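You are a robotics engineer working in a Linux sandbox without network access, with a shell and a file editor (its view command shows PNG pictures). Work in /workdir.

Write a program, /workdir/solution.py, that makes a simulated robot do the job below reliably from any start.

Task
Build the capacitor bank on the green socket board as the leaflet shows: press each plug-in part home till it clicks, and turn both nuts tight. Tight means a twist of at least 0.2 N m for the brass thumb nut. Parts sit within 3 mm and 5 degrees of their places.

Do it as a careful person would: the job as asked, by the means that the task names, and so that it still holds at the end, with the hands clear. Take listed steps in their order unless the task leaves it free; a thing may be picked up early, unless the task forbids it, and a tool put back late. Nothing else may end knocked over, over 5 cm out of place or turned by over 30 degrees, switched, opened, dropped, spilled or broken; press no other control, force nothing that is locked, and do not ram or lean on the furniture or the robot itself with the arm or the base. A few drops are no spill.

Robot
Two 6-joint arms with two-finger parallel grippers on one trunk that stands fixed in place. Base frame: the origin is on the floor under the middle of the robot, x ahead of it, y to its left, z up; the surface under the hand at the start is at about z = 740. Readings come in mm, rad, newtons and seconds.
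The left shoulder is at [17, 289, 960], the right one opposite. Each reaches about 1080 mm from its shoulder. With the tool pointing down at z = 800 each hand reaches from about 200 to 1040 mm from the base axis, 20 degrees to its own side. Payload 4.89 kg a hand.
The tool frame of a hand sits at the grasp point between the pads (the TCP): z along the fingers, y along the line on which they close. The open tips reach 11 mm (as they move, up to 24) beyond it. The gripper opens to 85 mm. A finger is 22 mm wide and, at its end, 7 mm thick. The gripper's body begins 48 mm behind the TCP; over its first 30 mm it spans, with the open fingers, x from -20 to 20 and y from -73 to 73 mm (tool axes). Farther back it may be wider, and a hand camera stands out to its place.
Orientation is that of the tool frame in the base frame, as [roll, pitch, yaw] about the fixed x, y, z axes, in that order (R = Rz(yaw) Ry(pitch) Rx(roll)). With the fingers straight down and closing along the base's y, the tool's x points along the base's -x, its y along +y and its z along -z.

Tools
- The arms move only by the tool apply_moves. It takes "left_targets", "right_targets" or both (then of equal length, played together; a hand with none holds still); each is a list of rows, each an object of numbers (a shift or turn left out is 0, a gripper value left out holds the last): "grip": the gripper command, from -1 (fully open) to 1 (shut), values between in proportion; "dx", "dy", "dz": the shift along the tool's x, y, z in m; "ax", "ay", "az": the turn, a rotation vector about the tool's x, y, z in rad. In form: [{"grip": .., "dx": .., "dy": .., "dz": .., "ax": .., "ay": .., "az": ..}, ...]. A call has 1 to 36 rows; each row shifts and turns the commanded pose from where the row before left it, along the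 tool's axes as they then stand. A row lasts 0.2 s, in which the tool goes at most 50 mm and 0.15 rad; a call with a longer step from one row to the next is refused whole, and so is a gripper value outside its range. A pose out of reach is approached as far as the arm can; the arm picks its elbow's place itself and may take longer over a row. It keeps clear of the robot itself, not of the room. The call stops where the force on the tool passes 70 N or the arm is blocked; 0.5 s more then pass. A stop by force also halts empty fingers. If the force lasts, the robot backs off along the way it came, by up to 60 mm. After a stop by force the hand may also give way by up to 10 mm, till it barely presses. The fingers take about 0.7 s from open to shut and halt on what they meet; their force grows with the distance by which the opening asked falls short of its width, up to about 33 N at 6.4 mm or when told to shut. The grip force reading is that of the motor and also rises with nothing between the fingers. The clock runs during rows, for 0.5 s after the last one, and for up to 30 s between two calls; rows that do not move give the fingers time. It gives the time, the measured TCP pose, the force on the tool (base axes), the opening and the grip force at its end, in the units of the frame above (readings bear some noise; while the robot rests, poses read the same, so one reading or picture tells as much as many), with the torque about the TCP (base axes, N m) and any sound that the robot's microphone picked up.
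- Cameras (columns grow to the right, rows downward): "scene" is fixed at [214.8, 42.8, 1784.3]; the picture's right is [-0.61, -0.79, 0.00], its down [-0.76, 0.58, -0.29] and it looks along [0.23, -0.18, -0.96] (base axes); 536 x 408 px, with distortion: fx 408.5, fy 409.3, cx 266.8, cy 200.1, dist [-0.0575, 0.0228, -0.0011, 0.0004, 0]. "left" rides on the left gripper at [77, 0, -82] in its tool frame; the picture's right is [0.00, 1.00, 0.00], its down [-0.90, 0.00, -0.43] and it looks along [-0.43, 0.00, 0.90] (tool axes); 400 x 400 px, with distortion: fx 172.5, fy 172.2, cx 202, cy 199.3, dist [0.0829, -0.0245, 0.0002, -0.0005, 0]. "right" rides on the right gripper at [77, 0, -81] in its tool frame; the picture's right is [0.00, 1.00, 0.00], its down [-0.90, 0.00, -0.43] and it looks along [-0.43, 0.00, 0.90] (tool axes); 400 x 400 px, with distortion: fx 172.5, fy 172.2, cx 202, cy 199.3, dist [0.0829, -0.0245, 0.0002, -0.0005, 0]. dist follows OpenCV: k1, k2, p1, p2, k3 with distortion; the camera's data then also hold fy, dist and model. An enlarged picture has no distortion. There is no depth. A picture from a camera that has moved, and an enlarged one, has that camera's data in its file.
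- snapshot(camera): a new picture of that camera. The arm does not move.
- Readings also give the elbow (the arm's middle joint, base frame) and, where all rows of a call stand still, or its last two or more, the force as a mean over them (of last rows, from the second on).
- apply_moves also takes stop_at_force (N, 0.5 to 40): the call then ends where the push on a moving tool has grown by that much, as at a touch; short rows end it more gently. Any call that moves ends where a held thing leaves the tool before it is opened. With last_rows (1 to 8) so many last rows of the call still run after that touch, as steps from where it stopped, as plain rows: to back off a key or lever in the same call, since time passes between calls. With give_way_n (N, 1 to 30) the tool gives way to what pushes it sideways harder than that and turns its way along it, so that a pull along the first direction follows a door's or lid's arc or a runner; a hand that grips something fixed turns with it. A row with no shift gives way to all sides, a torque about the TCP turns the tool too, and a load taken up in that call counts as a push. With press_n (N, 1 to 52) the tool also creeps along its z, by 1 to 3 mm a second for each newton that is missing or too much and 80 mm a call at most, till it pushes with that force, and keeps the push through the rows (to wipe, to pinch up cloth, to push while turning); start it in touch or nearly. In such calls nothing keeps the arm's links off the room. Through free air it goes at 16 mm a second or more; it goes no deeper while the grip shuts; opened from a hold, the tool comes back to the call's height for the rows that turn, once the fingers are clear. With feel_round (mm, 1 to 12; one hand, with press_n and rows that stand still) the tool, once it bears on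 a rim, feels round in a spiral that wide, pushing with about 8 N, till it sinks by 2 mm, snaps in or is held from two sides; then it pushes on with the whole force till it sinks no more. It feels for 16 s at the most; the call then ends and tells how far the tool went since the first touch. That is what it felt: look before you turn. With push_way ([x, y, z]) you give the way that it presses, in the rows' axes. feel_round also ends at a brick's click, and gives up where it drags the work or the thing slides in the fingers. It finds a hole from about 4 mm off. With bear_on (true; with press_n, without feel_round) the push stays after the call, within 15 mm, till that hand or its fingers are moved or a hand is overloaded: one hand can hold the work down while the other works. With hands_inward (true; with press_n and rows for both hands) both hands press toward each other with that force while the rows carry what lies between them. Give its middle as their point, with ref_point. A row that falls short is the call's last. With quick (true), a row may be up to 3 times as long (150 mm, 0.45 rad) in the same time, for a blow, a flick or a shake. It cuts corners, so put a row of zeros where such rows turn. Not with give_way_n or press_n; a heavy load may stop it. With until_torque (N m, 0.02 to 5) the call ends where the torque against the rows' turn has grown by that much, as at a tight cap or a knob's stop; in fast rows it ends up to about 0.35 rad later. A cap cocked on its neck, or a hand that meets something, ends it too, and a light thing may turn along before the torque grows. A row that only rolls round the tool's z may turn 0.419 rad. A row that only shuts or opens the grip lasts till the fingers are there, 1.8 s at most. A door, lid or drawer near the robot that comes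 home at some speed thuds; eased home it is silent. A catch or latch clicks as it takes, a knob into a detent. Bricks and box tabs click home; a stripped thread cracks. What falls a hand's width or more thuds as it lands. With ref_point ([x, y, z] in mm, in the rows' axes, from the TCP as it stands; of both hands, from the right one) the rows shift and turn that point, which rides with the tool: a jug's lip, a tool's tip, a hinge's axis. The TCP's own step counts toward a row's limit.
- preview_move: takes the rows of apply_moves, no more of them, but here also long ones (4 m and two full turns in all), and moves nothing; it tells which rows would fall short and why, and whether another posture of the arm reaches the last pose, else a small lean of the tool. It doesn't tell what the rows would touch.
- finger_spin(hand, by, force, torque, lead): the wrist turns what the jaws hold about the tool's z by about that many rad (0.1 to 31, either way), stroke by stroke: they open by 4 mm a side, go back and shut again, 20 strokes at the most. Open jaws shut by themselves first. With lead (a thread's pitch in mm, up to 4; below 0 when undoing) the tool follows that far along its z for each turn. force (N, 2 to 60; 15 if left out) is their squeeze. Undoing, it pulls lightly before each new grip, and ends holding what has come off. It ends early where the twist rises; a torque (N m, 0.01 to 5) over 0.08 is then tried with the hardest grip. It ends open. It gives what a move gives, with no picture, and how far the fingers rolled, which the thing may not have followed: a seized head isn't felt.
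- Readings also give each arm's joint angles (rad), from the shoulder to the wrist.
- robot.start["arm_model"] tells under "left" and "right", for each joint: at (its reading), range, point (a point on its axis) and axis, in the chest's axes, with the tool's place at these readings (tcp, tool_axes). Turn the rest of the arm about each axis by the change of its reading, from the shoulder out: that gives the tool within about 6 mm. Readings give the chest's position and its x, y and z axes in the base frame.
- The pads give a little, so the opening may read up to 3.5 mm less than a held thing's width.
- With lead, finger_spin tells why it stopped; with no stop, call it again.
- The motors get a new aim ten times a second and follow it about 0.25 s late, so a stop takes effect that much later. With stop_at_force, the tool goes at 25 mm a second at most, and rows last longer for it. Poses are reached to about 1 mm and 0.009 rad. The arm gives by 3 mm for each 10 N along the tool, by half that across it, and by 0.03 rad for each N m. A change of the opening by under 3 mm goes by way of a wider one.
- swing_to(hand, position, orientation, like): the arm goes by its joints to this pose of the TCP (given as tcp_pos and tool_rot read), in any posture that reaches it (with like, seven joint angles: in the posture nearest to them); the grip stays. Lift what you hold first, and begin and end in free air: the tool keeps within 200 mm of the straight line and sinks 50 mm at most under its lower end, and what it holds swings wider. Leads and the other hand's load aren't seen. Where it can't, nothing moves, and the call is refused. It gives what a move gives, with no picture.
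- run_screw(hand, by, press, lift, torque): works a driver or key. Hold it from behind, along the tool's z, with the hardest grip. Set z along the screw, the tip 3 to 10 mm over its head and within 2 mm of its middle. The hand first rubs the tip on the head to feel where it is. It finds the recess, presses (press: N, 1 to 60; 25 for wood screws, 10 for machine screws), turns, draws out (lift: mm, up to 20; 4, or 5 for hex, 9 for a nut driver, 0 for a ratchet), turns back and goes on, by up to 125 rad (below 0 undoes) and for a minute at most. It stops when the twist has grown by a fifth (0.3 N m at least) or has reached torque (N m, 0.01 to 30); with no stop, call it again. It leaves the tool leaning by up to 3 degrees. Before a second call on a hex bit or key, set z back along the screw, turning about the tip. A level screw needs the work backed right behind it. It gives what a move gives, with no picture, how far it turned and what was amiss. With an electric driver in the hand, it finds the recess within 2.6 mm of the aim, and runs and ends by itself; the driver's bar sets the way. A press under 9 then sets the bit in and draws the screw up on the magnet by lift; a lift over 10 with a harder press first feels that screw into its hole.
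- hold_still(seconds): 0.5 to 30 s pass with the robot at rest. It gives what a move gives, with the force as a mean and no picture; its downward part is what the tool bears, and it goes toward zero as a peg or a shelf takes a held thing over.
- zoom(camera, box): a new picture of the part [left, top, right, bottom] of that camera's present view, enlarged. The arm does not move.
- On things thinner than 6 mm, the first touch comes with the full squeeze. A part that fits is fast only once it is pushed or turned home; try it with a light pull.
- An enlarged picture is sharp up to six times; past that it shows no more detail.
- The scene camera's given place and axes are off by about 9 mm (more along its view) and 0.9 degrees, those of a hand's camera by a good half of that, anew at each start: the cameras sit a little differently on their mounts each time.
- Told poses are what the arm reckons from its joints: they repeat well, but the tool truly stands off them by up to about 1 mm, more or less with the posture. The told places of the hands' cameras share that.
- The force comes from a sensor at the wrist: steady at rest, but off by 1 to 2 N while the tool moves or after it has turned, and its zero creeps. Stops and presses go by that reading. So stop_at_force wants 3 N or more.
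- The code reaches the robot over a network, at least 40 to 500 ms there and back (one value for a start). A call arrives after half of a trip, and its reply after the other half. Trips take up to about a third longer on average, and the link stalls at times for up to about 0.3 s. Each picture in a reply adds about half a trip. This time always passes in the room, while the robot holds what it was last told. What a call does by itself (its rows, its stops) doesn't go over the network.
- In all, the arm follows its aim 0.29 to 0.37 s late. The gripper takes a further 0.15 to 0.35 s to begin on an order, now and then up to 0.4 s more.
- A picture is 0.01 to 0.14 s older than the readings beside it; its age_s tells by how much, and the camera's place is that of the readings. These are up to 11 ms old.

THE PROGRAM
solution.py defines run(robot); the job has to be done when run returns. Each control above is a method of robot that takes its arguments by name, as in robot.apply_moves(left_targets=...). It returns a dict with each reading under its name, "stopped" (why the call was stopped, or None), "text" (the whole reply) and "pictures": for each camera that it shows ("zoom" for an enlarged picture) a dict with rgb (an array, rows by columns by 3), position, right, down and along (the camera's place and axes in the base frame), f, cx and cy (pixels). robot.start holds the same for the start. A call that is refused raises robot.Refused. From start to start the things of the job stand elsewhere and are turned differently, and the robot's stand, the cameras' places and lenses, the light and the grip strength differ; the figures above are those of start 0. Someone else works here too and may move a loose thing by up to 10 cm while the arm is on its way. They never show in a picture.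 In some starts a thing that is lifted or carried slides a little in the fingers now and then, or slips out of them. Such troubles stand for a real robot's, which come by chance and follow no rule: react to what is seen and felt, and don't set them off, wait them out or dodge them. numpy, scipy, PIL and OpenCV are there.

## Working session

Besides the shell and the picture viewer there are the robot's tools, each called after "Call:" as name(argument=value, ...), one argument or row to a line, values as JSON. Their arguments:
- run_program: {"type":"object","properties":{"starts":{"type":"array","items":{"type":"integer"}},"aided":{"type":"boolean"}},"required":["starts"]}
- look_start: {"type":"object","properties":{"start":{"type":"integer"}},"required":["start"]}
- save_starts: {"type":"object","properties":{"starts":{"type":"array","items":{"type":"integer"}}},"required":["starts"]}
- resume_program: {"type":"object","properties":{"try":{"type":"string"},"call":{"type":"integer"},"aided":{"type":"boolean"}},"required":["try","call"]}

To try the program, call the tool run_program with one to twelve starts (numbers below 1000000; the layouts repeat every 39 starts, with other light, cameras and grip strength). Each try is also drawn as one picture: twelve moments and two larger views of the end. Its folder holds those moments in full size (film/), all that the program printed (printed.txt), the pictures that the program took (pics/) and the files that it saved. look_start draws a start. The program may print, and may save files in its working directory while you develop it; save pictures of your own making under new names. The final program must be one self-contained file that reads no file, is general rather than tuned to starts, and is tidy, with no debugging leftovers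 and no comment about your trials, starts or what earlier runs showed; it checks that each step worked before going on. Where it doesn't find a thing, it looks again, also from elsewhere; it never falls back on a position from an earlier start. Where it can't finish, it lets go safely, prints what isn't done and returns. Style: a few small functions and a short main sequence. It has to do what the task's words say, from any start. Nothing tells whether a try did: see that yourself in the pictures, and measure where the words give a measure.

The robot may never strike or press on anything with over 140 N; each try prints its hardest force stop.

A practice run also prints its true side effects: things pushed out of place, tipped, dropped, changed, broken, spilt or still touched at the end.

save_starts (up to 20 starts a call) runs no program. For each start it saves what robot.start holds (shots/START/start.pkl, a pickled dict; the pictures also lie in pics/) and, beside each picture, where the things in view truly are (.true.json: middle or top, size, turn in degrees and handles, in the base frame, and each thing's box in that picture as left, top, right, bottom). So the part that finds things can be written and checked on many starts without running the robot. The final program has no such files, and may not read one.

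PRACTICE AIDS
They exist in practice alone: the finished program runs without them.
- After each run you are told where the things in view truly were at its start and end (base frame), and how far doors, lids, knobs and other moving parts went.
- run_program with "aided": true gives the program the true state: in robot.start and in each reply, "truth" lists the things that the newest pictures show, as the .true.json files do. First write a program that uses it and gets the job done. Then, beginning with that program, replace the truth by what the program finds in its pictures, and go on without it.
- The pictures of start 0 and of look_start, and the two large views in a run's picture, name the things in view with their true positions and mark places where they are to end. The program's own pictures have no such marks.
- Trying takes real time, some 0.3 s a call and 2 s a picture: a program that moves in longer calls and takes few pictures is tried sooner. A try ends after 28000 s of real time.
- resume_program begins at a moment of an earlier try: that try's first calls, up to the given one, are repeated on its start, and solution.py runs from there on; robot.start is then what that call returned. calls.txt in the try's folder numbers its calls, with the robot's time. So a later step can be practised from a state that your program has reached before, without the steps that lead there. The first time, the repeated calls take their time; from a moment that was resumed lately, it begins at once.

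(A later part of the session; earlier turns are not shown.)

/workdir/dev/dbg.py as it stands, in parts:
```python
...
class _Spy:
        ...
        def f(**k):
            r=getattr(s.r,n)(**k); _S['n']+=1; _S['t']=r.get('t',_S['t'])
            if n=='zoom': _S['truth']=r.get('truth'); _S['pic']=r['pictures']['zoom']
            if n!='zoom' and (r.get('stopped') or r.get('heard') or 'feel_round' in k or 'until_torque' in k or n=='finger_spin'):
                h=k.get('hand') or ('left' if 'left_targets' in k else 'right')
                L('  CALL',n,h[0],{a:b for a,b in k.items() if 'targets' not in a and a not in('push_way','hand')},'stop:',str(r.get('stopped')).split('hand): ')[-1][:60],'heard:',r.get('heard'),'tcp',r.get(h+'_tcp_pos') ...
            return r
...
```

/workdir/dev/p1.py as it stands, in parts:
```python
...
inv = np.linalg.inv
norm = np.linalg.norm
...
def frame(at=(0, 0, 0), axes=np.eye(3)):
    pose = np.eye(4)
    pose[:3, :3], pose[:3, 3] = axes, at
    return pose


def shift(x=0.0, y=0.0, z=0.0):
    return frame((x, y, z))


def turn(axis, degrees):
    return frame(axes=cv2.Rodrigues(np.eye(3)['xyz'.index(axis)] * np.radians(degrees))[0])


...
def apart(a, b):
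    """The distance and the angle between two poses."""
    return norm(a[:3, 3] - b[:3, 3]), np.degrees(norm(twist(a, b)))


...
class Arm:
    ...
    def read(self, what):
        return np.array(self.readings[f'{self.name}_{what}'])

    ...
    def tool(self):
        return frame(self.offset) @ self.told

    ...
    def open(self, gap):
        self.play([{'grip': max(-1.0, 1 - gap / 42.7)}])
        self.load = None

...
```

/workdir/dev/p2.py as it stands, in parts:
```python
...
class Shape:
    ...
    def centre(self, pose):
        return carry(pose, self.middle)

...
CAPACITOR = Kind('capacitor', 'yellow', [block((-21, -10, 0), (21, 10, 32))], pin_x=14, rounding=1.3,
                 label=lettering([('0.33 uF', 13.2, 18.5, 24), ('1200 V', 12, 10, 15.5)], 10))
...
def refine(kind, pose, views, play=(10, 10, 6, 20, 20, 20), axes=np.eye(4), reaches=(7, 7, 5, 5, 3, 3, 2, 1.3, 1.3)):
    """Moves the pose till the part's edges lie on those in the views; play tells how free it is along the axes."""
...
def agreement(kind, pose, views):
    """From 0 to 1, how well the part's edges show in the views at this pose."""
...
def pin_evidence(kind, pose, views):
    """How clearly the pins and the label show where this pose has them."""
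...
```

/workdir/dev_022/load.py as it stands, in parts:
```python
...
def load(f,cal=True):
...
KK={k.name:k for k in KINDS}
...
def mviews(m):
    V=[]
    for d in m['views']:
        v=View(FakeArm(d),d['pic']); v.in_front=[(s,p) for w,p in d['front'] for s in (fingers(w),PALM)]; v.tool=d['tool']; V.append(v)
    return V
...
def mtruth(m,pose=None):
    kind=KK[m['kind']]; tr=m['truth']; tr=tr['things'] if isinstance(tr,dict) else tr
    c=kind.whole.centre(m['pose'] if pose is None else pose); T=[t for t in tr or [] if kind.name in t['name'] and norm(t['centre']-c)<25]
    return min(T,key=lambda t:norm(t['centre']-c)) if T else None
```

View /workdir/view/a.png

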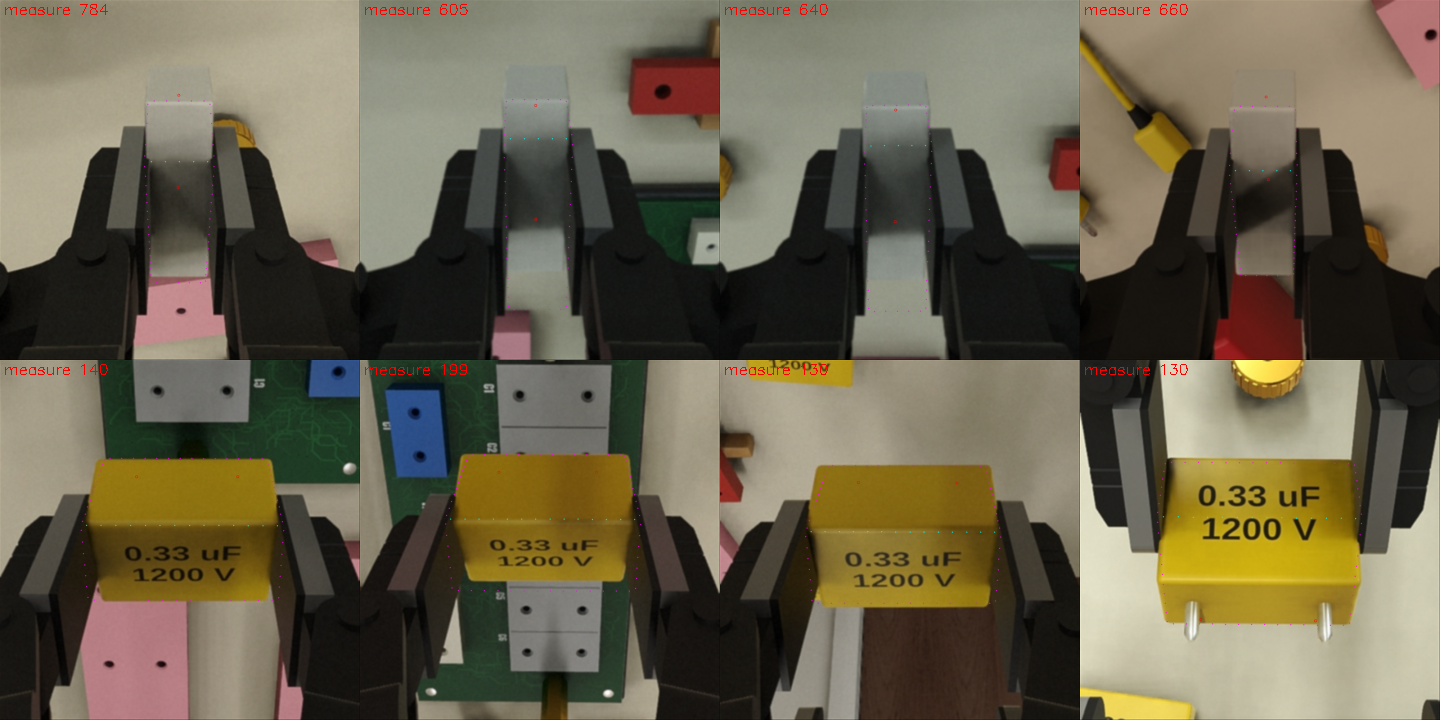

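```bash
cd /workdir; cat > dev/t34.py <<'EOF'
exec(open('/workdir/dev/load.py').read())
part=int(sys.argv[1]); OUT=[]
for n,run in enumerate(sorted(glob.glob('/workdir/runs/02[026]_*'))):
    if n%2!=part: continue
    M=pickle.load(open(run+'/m.pkl','rb')); prev=None; cnt=0
    for m in M:
        first=prev=='pick_up'; prev=m['tag']
        if m['tag']!='measure' or m['kind']=='clamp bar': continue
        kind=KK[m['kind']]; t=mtruth(m); tool=m['views'][0]['tool']; e=m['expected']
        if t is None: continue
        cnt+=1
        if kind is CAPACITOR and cnt%3 and max(apart(e,m['pose']))<1.5 and norm(kind.whole.centre(e)-t['centre'])<2.5: continue
        views=mviews(m); pivot=frame(kind.centre(e),tool[:3,:3])
        def fit(x,z,a,play,re): return refine(kind,pivot@shift(x,0,z)@turn('y',a)@inv(pivot)@e,views,play,tool,re)
        F=[fit(0,0,0,(0.5,0.3,0.5,0.3,0.4,0.3),(2,1.3,1,1))]+[fit(x,z,0,(2,.3,2,.3,1.5,.3),(3,2,2,1.3,1,1)) for x,z in ((0,0),(3,0),(-3,0),(0,3),(0,7))]
        F+=[fit(x,z,a,(8,.3,8,.5,20,.5),(5,4,3,3,2,2,1.3,1,1,1)) for a in (0,-20,20,-45,45,-70,70) for x in (0,-7,7) for z in (0,7)]
        rows=[[agreement(kind,f,views),pin_evidence(kind,f,views),norm(kind.centre(f)-pivot[:3,3])+apart(f,e)[1],norm(kind.whole.centre(f)-t['centre']),abs(np.degrees(np.arccos(f[2,2].clip(-1,1)))-t['tilt'])] for f in F]
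        OUT.append((m['kind'],run[14:],m['t'],len(views),first,np.array(rows)))
pickle.dump(OUT,open('/workdir/dev/fitsB%d.pkl'%part,'wb'))
EOF
(OMP_NUM_THREADS=1 python dev/t34.py 0 & OMP_NUM_THREADS=1 python dev/t34.py 1; wait); cat > dev/t35.py <<'EOF'
import pickle,numpy as np,collections
O=sum([pickle.load(open('/workdir/dev/fitsB%d.pkl'%p,'rb')) for p in (0,1)],[])
print(collections.Counter(o[0] for o in O))
def ev(name,n,pe,cap,show=False,gate=2):
    bad=[];ags=collections.defaultdict(list)
    for k,run,t,nv,first,r in O:
        sc=r[:,0]+pe*r[:,1]+.04*(np.arange(len(r))==0)-np.minimum(r[:,2]/150,cap); sc[n:]=-9
        b=r[sc.argmax()]
        if b[3]>3.5 or b[4]>7: bad.append((k[:3],run,round(t),nv,'first' if first else '',b.round(2).tolist(),'best possible',r[(r[:,3]+r[:,4]/3).argmin()].round(2).tolist()))
        else: ags[k,nv,first].append(b[0])
    print(name,len(bad),'not first',sum(not b[4] for b in bad),collections.Counter(b[0] for b in bad))
    if show:
        for b in bad: print('   ',*b)
        for k,v in sorted(ags.items()): print('  ',k,len(v),np.percentile(v,[0,5,50]).round(2))
ev('now',24,0,9,True)
for pe in (0,.25,.4):
    for cap in (.12,.16,.2,.3): ev('wide %s %s'%(pe,cap),48,pe,cap)
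ev('wide',48,.25,.16,True)
EOF
python dev/t35.py
```

```text
Counter({'capacitor': 355, 'thumb nut': 144, 'sensor': 128, 'resistor': 80})
now 22 not first 5 Counter({'cap': 9, 'thu': 5, 'res': 5, 'sen': 3})
    cap 020_start53 426 1 first [0.99, 0.0, 7.89, 5.55, 2.49] best possible [0.91, 0.0, 1.35, 1.0, 1.7]
    sen 022_start19 538 1 first [0.94, 0.32, 3.13, 3.95, 0.07] best possible [0.83, 0.32, 1.96, 0.75, 0.2]
    thu 022_start22 982 1 first [0.99, 0.0, 7.7, 5.59, 2.51] best possible [0.96, 0.0, 8.56, 1.25, 0.76]
    res 022_start4 660 1 first [0.92, -0.04, 24.59, 7.18, 15.77] best possible [0.72, 0.0, 1.16, 1.42, 0.16]
    res 022_start79 723 1 first [0.97, -0.04, 23.73, 6.53, 17.22] best possible [0.75, 0.0, 1.73, 1.04, 0.47]
    thu 020_start40 1942 1 first [0.64, 0.0, 4.08, 5.3, 69.79] best possible [0.32, 0.0, 82.5, 6.56, 4.4]
    thu 020_start40 1990 1 first [0.74, 0.0, 8.73, 4.19, 172.48] best possible [0.79, 0.0, 93.92, 2.84, 75.73]
    thu 020_start40 2036 1 first [0.75, 0.0, 0.02, 3.46, 164.2] best possible [0.75, 0.0, 91.66, 5.5, 77.88]
    sen 022_start16 603 1  [0.86, 0.0, 6.89, 5.63, 3.6] best possible [0.82, 0.0, 6.32, 0.84, 1.32]
    sen 022_start3 537 1 first [0.93, 0.65, 8.16, 4.21, 2.59] best possible [0.91, 0.65, 8.53, 1.11, 0.61]
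    cap 026_start11 309 1 first [0.98, 1.01, 6.04, 4.19, 2.41] best possible [0.88, 1.12, 0.08, 0.81, 0.24]
    cap 026_start11 456 1 first [0.95, 1.14, 4.88, 3.97, 0.33] best possible [0.87, 1.1, 0.64, 1.19, 0.45]
    cap 026_start11 534 1 first [0.94, 0.58, 0.06, 1.25, 7.69] best possible [0.96, 0.6, 9.19, 0.35, 0.18]
    res 026_start11 784 1 first [0.96, -0.04, 20.54, 6.02, 12.81] best possible [0.67, 0.0, 0.42, 0.99, 0.4]
    cap 026_start18 107 1 first [0.73, -0.19, 28.89, 4.14, 59.36] best possible [1.0, 1.11, 64.24, 0.6, 0.87]
    cap 026_start18 120 2  [0.78, -0.26, 11.37, 7.41, 71.59] best possible [1.0, 0.8, 69.18, 1.2, 0.2]
    cap 026_start18 130 2  [0.77, -0.23, 1.46, 6.52, 71.64] best possible [0.98, 0.79, 74.85, 0.9, 0.27]
    cap 026_start18 140 1  [0.72, -0.04, 4.94, 7.98, 71.2] best possible [0.97, 0.51, 72.26, 0.38, 1.68]
    cap 026_start18 199 1  [0.66, -0.06, 2.16, 8.88, 62.25] best possible [0.99, 0.44, 69.54, 0.46, 0.23]
    res 026_start31 605 1 first [0.87, 0.0, 8.41, 8.56, 0.18] best possible [0.63, 0.0, 2.81, 0.62, 0.78]
    res 026_start31 640 1 first [0.79, 0.0, 9.18, 8.04, 0.87] best possible [0.66, 0.0, 1.81, 0.61, 0.11]
    thu 026_start8 917 1 first [1.0, 0.0, 6.8, 3.91, 1.43] best possible [0.98, 0.0, 7.51, 2.06, 1.91]
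   ('capacitor', 1, False) 86 [0.86 0.9  0.96]
   ('capacitor', 1, True) 87 [0.85 0.9  0.97]
   ('capacitor', 2, False) 173 [0.85 0.93 0.97]
   ('resistor', 1, False) 32 [0.85 0.9  0.97]
   ('resistor', 1, True) 33 [0.76 0.8  0.91]
   ('resistor', 2, False) 10 [0.84 0.84 0.91]
   ('sensor', 1, False) 30 [0.81 0.81 0.94]
   ('sensor', 1, True) 31 [0.76 0.82 0.9 ]
   ('sensor', 2, False) 64 [0.71 0.78 0.88]
   ('thumb nut', 1, False) 62 [0.92 0.95 0.98]
   ('thumb nut', 1, True) 61 [0.92 0.94 0.98]
   ('thumb nut', 2, False) 16 [0.88 0.91 0.95]
wide 0 0.12 17 not first 1 Counter({'thu': 5, 'res': 5, 'cap': 4, 'sen': 3})
wide 0 0.16 17 not first 1 Counter({'thu': 5, 'res': 5, 'cap': 4, 'sen': 3})
wide 0 0.2 17 not first 1 Counter({'thu': 5, 'res': 5, 'cap': 4, 'sen': 3})
wide 0 0.3 19 not first 3 Counter({'cap': 6, 'thu': 5, 'res': 5, 'sen': 3})
wide 0.25 0.12 18 not first 2 Counter({'thu': 5, 'res': 5, 'cap': 4, 'sen': 4})
wide 0.25 0.16 18 not first 2 Counter({'thu': 5, 'res': 5, 'cap': 4, 'sen': 4})
wide 0.25 0.2 18 not first 2 Counter({'thu': 5, 'res': 5, 'cap': 4, 'sen': 4})
wide 0.25 0.3 18 not first 2 Counter({'thu': 5, 'res': 5, 'cap': 4, 'sen': 4})
wide 0.4 0.12 19 not first 2 Counter({'sen': 5, 'thu': 5, 'res': 5, 'cap': 4})
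wide 0.4 0.16 18 not first 2 Counter({'sen': 5, 'thu': 5, 'cap': 4, 'res': 4})
wide 0.4 0.2 18 not first 2 Counter({'sen': 5, 'thu': 5, 'cap': 4, 'res': 4})
wide 0.4 0.3 18 not first 2 Counter({'sen': 5, 'thu': 5, 'cap': 4, 'res': 4})
wide 18 not first 2 Counter({'thu': 5, 'res': 5, 'cap': 4, 'sen': 4})
    cap 020_start53 426 1 first [0.99, 0.0, 7.89, 5.55, 2.49] best possible [0.91, 0.0, 1.35, 1.0, 1.7]
    sen 020_start75 622 1 first [0.83, 0.16, 9.62, 4.19, 5.41] best possible [0.75, 0.0, 0.68, 0.88, 0.31]
    cap 022_start19 132 1  [0.98, 0.51, 5.65, 4.61, 2.6] best possible [0.9, 0.34, 0.82, 0.56, 2.37]
    sen 022_start19 538 1 first [0.97, 0.49, 8.45, 5.39, 4.24] best possible [0.83, 0.32, 1.96, 0.75, 0.2]
    thu 022_start22 982 1 first [0.99, 0.0, 7.7, 5.59, 2.51] best possible [0.96, 0.0, 8.56, 1.25, 0.76]
    res 022_start4 660 1 first [0.92, -0.04, 24.59, 7.18, 15.77] best possible [0.72, 0.0, 1.16, 1.42, 0.16]
    res 022_start79 723 1 first [0.97, -0.04, 23.73, 6.53, 17.22] best possible [0.75, 0.0, 1.73, 1.04, 0.47]
    thu 020_start40 1942 1 first [0.64, 0.0, 4.08, 5.3, 69.79] best possible [0.32, 0.0, 82.5, 6.56, 4.4]
    thu 020_start40 1990 1 first [0.89, 0.0, 52.41, 3.41, 141.72] best possible [0.79, 0.0, 93.92, 2.84, 75.73]
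    thu 020_start40 2036 1 first [0.97, 0.0, 69.81, 0.54, 129.25] best possible [0.75, 0.0, 91.66, 5.5, 77.88]
    sen 022_start16 603 1  [0.86, 0.0, 6.89, 5.63, 3.6] best possible [0.82, 0.0, 6.32, 0.84, 1.32]
    sen 022_start3 537 1 first [0.93, 0.65, 8.16, 4.21, 2.59] best possible [0.91, 0.65, 8.53, 1.11, 0.61]
    cap 026_start11 456 1 first [0.95, 1.14, 4.88, 3.97, 0.33] best possible [0.87, 1.1, 0.64, 1.19, 0.45]
    cap 026_start11 534 1 first [0.96, 0.77, 1.86, 2.42, 7.87] best possible [0.96, 0.6, 9.19, 0.35, 0.18]
    res 026_start11 784 1 first [0.96, -0.04, 20.54, 6.02, 12.81] best possible [0.67, 0.0, 0.42, 0.99, 0.4]
    res 026_start31 605 1 first [0.87, 0.0, 8.41, 8.56, 0.18] best possible [0.63, 0.0, 2.81, 0.62, 0.78]
    res 026_start31 640 1 first [0.79, 0.0, 9.18, 8.04, 0.87] best possible [0.66, 0.0, 1.81, 0.61, 0.11]
    thu 026_start8 917 1 first [1.0, 0.0, 6.8, 3.91, 1.43] best possible [0.98, 0.0, 7.51, 2.06, 1.91]
   ('capacitor', 1, False) 87 [0.85 0.89 0.96]
   ('capacitor', 1, True) 89 [0.85 0.89 0.97]
   ('capacitor', 2, False) 175 [0.85 0.94 0.98]
   ('resistor', 1, False) 32 [0.85 0.9  0.97]
   ('resistor', 1, True) 33 [0.76 0.8  0.92]
   ('resistor', 2, False) 10 [0.84 0.84 0.92]
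   ('sensor', 1, False) 30 [0.81 0.81 0.94]
   ('sensor', 1, True) 30 [0.76 0.84 0.9 ]
   ('sensor', 2, False) 64 [0.71 0.77 0.88]
   ('thumb nut', 1, False) 62 [0.92 0.95 0.98]
   ('thumb nut', 1, True) 61 [0.92 0.94 0.98]
   ('thumb nut', 2, False) 16 [0.88 0.91 0.95]
```

```bash
cd /workdir; ls dev; wc -l dev/p?.py; cat dev/p1.py
```

```text
L1.pkl
ba.py
ba2.py
ba3.py
c1.py
cal1.npy
col.py
dbg.py
e1.py
e2.py
e3.py
e4.py
e5.py
e6.py
ed.py
fits0.pkl
fits1.pkl
fitsB0.pkl
fitsB1.pkl
g.sh
lib0.py
load.py
m.py
meas.pkl
meas.py
mk.sh
mont.py
nut40.pkl
p1.py
p2.py
p3.py
p4.py
s.py
surv.py
t.py
t1.py
t10.py
t11.py
t12.py
t13.py
t14.py
t2.py
t20.py
t21.py
t22.py
t23.py
t24.py
t25.py
t26.py
t27.py
t28.py
t29.py
t3.py
t30.py
t31.py
t32.py
t33.py
t34.py
t35.py
t4.py
t5.py
t6.py
t7.py
t8.py
t9.py
weigh.py
  246 dev/p1.py
  605 dev/p2.py
  190 dev/p3.py
  435 dev/p4.py
 1476 total
"""Builds the capacitor bank: six capacitors, sensor, resistor, clamp bar and two thumb nuts.

Lengths are in mm, angles in degrees, and poses are 4 x 4 matrices in the robot's base frame.
"""
import collections
import contextlib
import functools
import itertools

import cv2
import numpy as np
from scipy import ndimage
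from scipy.optimize import least_squares
from scipy.spatial.transform import Rotation

TABLE = 740.0
SOCKET_TOP = TABLE + 22
FREE_AIR = TABLE + 94
inv = np.linalg.inv
norm = np.linalg.norm


class Trouble(Exception):
    """A step did not come out as it should."""


# ---------------------------------------------------------------- geometry

def frame(at=(0, 0, 0), axes=np.eye(3)):
    pose = np.eye(4)
    pose[:3, :3], pose[:3, 3] = axes, at
    return pose


def shift(x=0.0, y=0.0, z=0.0):
    return frame((x, y, z))


def turn(axis, degrees):
    return frame(axes=cv2.Rodrigues(np.eye(3)['xyz'.index(axis)] * np.radians(degrees))[0])


def nudge(step):
    """The pose made of a shift and a rotation vector in radians."""
    return frame(step[:3], cv2.Rodrigues(np.array(step[3:], float))[0])


def carry(pose, points):
    return np.asarray(points) @ pose[:3, :3].T + pose[:3, 3]


def twist(a, b):
    """The rotation vector from pose a to pose b, in the axes of a."""
    return Rotation.from_matrix(a[:3, :3].T @ b[:3, :3]).as_rotvec()


def apart(a, b):
    """The distance and the angle between two poses."""
    return norm(a[:3, 3] - b[:3, 3]), np.degrees(norm(twist(a, b)))


def at_height(pose, z):
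    return shift(z=z - pose[2, 3]) @ pose


def corners(low, high):
    return np.array(list(itertools.product(*zip(low, high))), float)


DOWN = turn('y', 180)


# ---------------------------------------------------------------- the arms

class Arm:
    """One arm with its gripper and its hand camera."""
    JOINTS = [0, 1, 3, 4, 5, 6]

    def __init__(self, robot, name, readings):
        self.robot, self.name, self.readings = robot, name, readings
        self.side = 1 if name == 'left' else -1
        self.offset, self.load = np.zeros(3), None
        model, chest = readings['arm_model'][name], readings['chest position']
        self.rest, self.limits, points, axes = (
            np.array(model[key])[self.JOINTS] for key in ('at', 'range', 'point', 'axis'))
        self.points, self.axes = points + chest, axes / norm(axes, axis=1, keepdims=True)
        self.rest_tool = frame(np.add(model['tcp'], chest),
                               Rotation.from_matrix(np.transpose(model['tool_axes'])).as_matrix())
        self.lens = picture = readings['pictures'][name]
        camera_axes = np.c_[picture['right'], picture['down'], picture['along']]
        self.mount = inv(self.tool) @ frame(picture['position'], Rotation.from_matrix(camera_axes).as_matrix())

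    def read(self, what):
        return np.array(self.readings[f'{self.name}_{what}'])

    @property
    def told(self):
        return frame(self.read('tcp_pos'), Rotation.from_euler('xyz', self.read('tool_rot')).as_matrix())

    @property
    def tool(self):
        return frame(self.offset) @ self.told

    @property
    def gap(self):
        return round(float(self.read('grip_width')))

    def forward(self, joints):
        """The tool's pose at these joint angles, with a point on each joint's axis and that axis."""
        chain, points, axes = np.eye(4), [], []
        for point, axis, angle in zip(self.points, self.axes, joints - self.rest):
            points.append(carry(chain, point))
            axes.append(chain[:3, :3] @ axis)
            swing = cv2.Rodrigues(axis * angle)[0]
            chain = chain @ frame(point - swing @ point, swing)
        return chain @ self.rest_tool, np.array(points), np.array(axes)

    def solve(self, goal):
        """The joint angles for a pose, or None where it is not comfortably in reach."""
        joints = self.rest.copy()
        heading = self.rest_tool[:2, 0] @ goal[:2, :2]
        joints[5] -= np.arctan2(heading[1], heading[0]) * np.sign(self.axes[5] @ self.rest_tool[:3, 2])
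        for _ in range(40):
            pose, points, axes = self.forward(joints)
            miss = np.r_[(goal - pose)[:3, 3] / 300, pose[:3, :3] @ twist(pose, goal)]
            if norm(miss) < 1e-3:
                joints[5] = (joints[5] + np.pi) % (2 * np.pi) - np.pi
                room = np.minimum(joints - self.limits[:, 0], self.limits[:, 1] - joints)
                fine = room.min() > 0.08 and joints[2] > 0.25 and np.sin(joints[4]) > 0.3
                return joints if fine else None
            slopes = np.r_[np.cross(axes, pose[:3, 3] - points).T / 300, axes.T]
            step = np.linalg.solve(slopes.T @ slopes + 1e-4 * np.eye(6), slopes.T @ miss)
            joints += step / max(1, np.abs(step).max() / 0.4)
        return None

    def reaches(self, *poses):
        """Whether the arm can go from each of these neighbouring poses to the next without unwinding its wrist."""
        joints = [self.solve(pose) for pose in poses]
        return all(angles is not None for angles in joints) and np.abs(np.diff(joints, axis=0)).max(initial=0) < 1.5

    def call(self, control, **arguments):
        try:
            reply = getattr(self.robot, control)(**arguments)
        except self.robot.Refused as refusal:
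            raise Trouble(f'the robot refused a call: {refusal}') from refusal
        self.readings.update(reply)
        return reply

    def play(self, rows, **options):
        for first in range(0, len(rows), 36):
            reply = self.call('apply_moves', **{self.name + '_targets': rows[first:first + 36]}, **options)
            if reply['stopped']:
                break
        return reply

    def path(self, goal, stride):
        """Poses along the straight line to the goal, turning the way that the wrist can."""
        start, now = self.tool, self.read('joint angles')[self.JOINTS]
        distance, angle = apart(start, goal)
        end = self.solve(goal)
        if end is None and angle > 20:
            raise Trouble(f'the {self.name} hand cannot reach {goal[:3, 3].round()}')
        by_joints = angle > 20 or end is not None and abs(end[5] - now[5]) > np.pi
        for count in itertools.count(int(max(distance / stride, angle / 8.4)) + 1):
            poses = [start]
            for share in np.arange(1, count) / count:
                axes = (self.forward(now + (end - now) * share)[0] if by_joints
                        else start @ nudge(np.r_[0, 0, 0, twist(start, goal) * share]))
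                poses.append(frame((start + (goal - start) * share)[:3, 3], axes[:3, :3]))
            poses.append(goal)
            if max(apart(a, b)[1] for a, b in zip(poses, poses[1:])) < 8.5:
                return poses

    def slide(self, goal, stride, **options):
        poses = self.path(goal, stride)
        steps = [np.r_[(inv(a) @ b)[:3, 3] / 1000, twist(a, b)] for a, b in zip(poses, poses[1:])]
        rows = [dict(zip(('dx', 'dy', 'dz', 'ax', 'ay', 'az'), step.tolist())) for step in steps]
        return self.play(rows + [{'dx': 0.0}], **options)

    def move(self, goal, stride=48):
        """Moves the tool straight to the goal, through free space."""
        stopped = None
        for tolerance in (0.5, 3):
            if not stopped and max(apart(self.tool, goal)) > tolerance:
                stopped = self.slide(goal, stride)['stopped']
        if max(apart(self.tool, goal)) > 6:
            raise Trouble(f'the {self.name} hand did not get through ({stopped or "it fell short"})')

    def feel(self, goal, force=7):
        """Moves the tool gently towards the goal and tells whether it got there without touching anything."""
        return not self.slide(goal, 5, stop_at_force=force)['stopped']

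    def lift(self, idle, way_out=np.eye(4)):
        """Pulls lightly, and tells whether the part comes free; idle is the force in free air. Leaves a fast one."""
        if way_out[:3, 3].any():
            self.feel(way_out @ self.tool)
        self.slide(shift(z=10) @ self.tool, 4)
        free = (idle - self.read('force'))[2] < 4
        if not free:
            self.slide(shift(z=-10) @ self.tool, 4)
        return free

    def press(self, force, radius):
        """Pushes straight down, feeling round for a way in. Tells whether something clicked."""
        reply = self.play([{'dx': 0.0}] * 2, press_n=force, feel_round=radius, push_way=(-self.tool[2, :3]).tolist())
        return 'snap' in str(reply.get('heard'))

    def spin(self, **how):
        """Turns what lies between the fingers clockwise. Tells whether the twist rose to the torque given."""
        return 'torque' in str(self.call('finger_spin', hand=self.name, **how)['stopped'])

    def open(self, gap):
        self.play([{'grip': max(-1.0, 1 - gap / 42.7)}])
        self.load = None

    def shut(self):
        self.play([{'grip': 1.0}])

    def holds(self, width):
        return abs(self.gap - width) <= 3

    def parts(self, tool):
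        """The hand and what it carries, as (shape, pose), with the tool placed so."""
        load = [(self.load.kind.whole, tool @ inv(self.load.pose))] if self.load else []
        return [(hand(self.gap, 0), tool)] + load

    def aloft(self, tool):
        """The tool's pose raised as far as it takes to pass over the board and the parts."""
        return shift(z=max(0, FREE_AIR - min(shape.lowest(pose) for shape, pose in self.parts(tool)))) @ tool

    def eye_at(self, point, yaw=0, tilt=0):
        """The tool's pose that puts the camera at this point."""
        return frame(point) @ turn('z', yaw) @ DOWN @ turn('y', tilt) @ frame(-self.mount[:3, 3])

    def look(self, points):
        """An enlarged picture that takes in these points."""
        seen = carry(inv(self.tool @ self.mount), points)
        flat = seen[:, :2] / np.maximum(seen[:, 2:], 10)
        square = np.minimum((flat ** 2).sum(1, keepdims=True), 2)
        bend = 1 + self.lens['dist'][0] * square + self.lens['dist'][1] * square ** 2
        size = self.lens['rgb'].shape[0]
        spots = np.clip(flat * bend * self.lens['f'] + (self.lens['cx'], self.lens['cy']), 0, size)
        side = max(np.ptp(spots, axis=0).max(), size / 6)
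        corner = np.clip((spots.min(0) + spots.max(0) - side) / 2, 0, size - side)
        reply = self.call('zoom', camera=self.name, box=np.r_[corner, corner + side].tolist())
        return View(self, reply['pictures']['zoom'])
```

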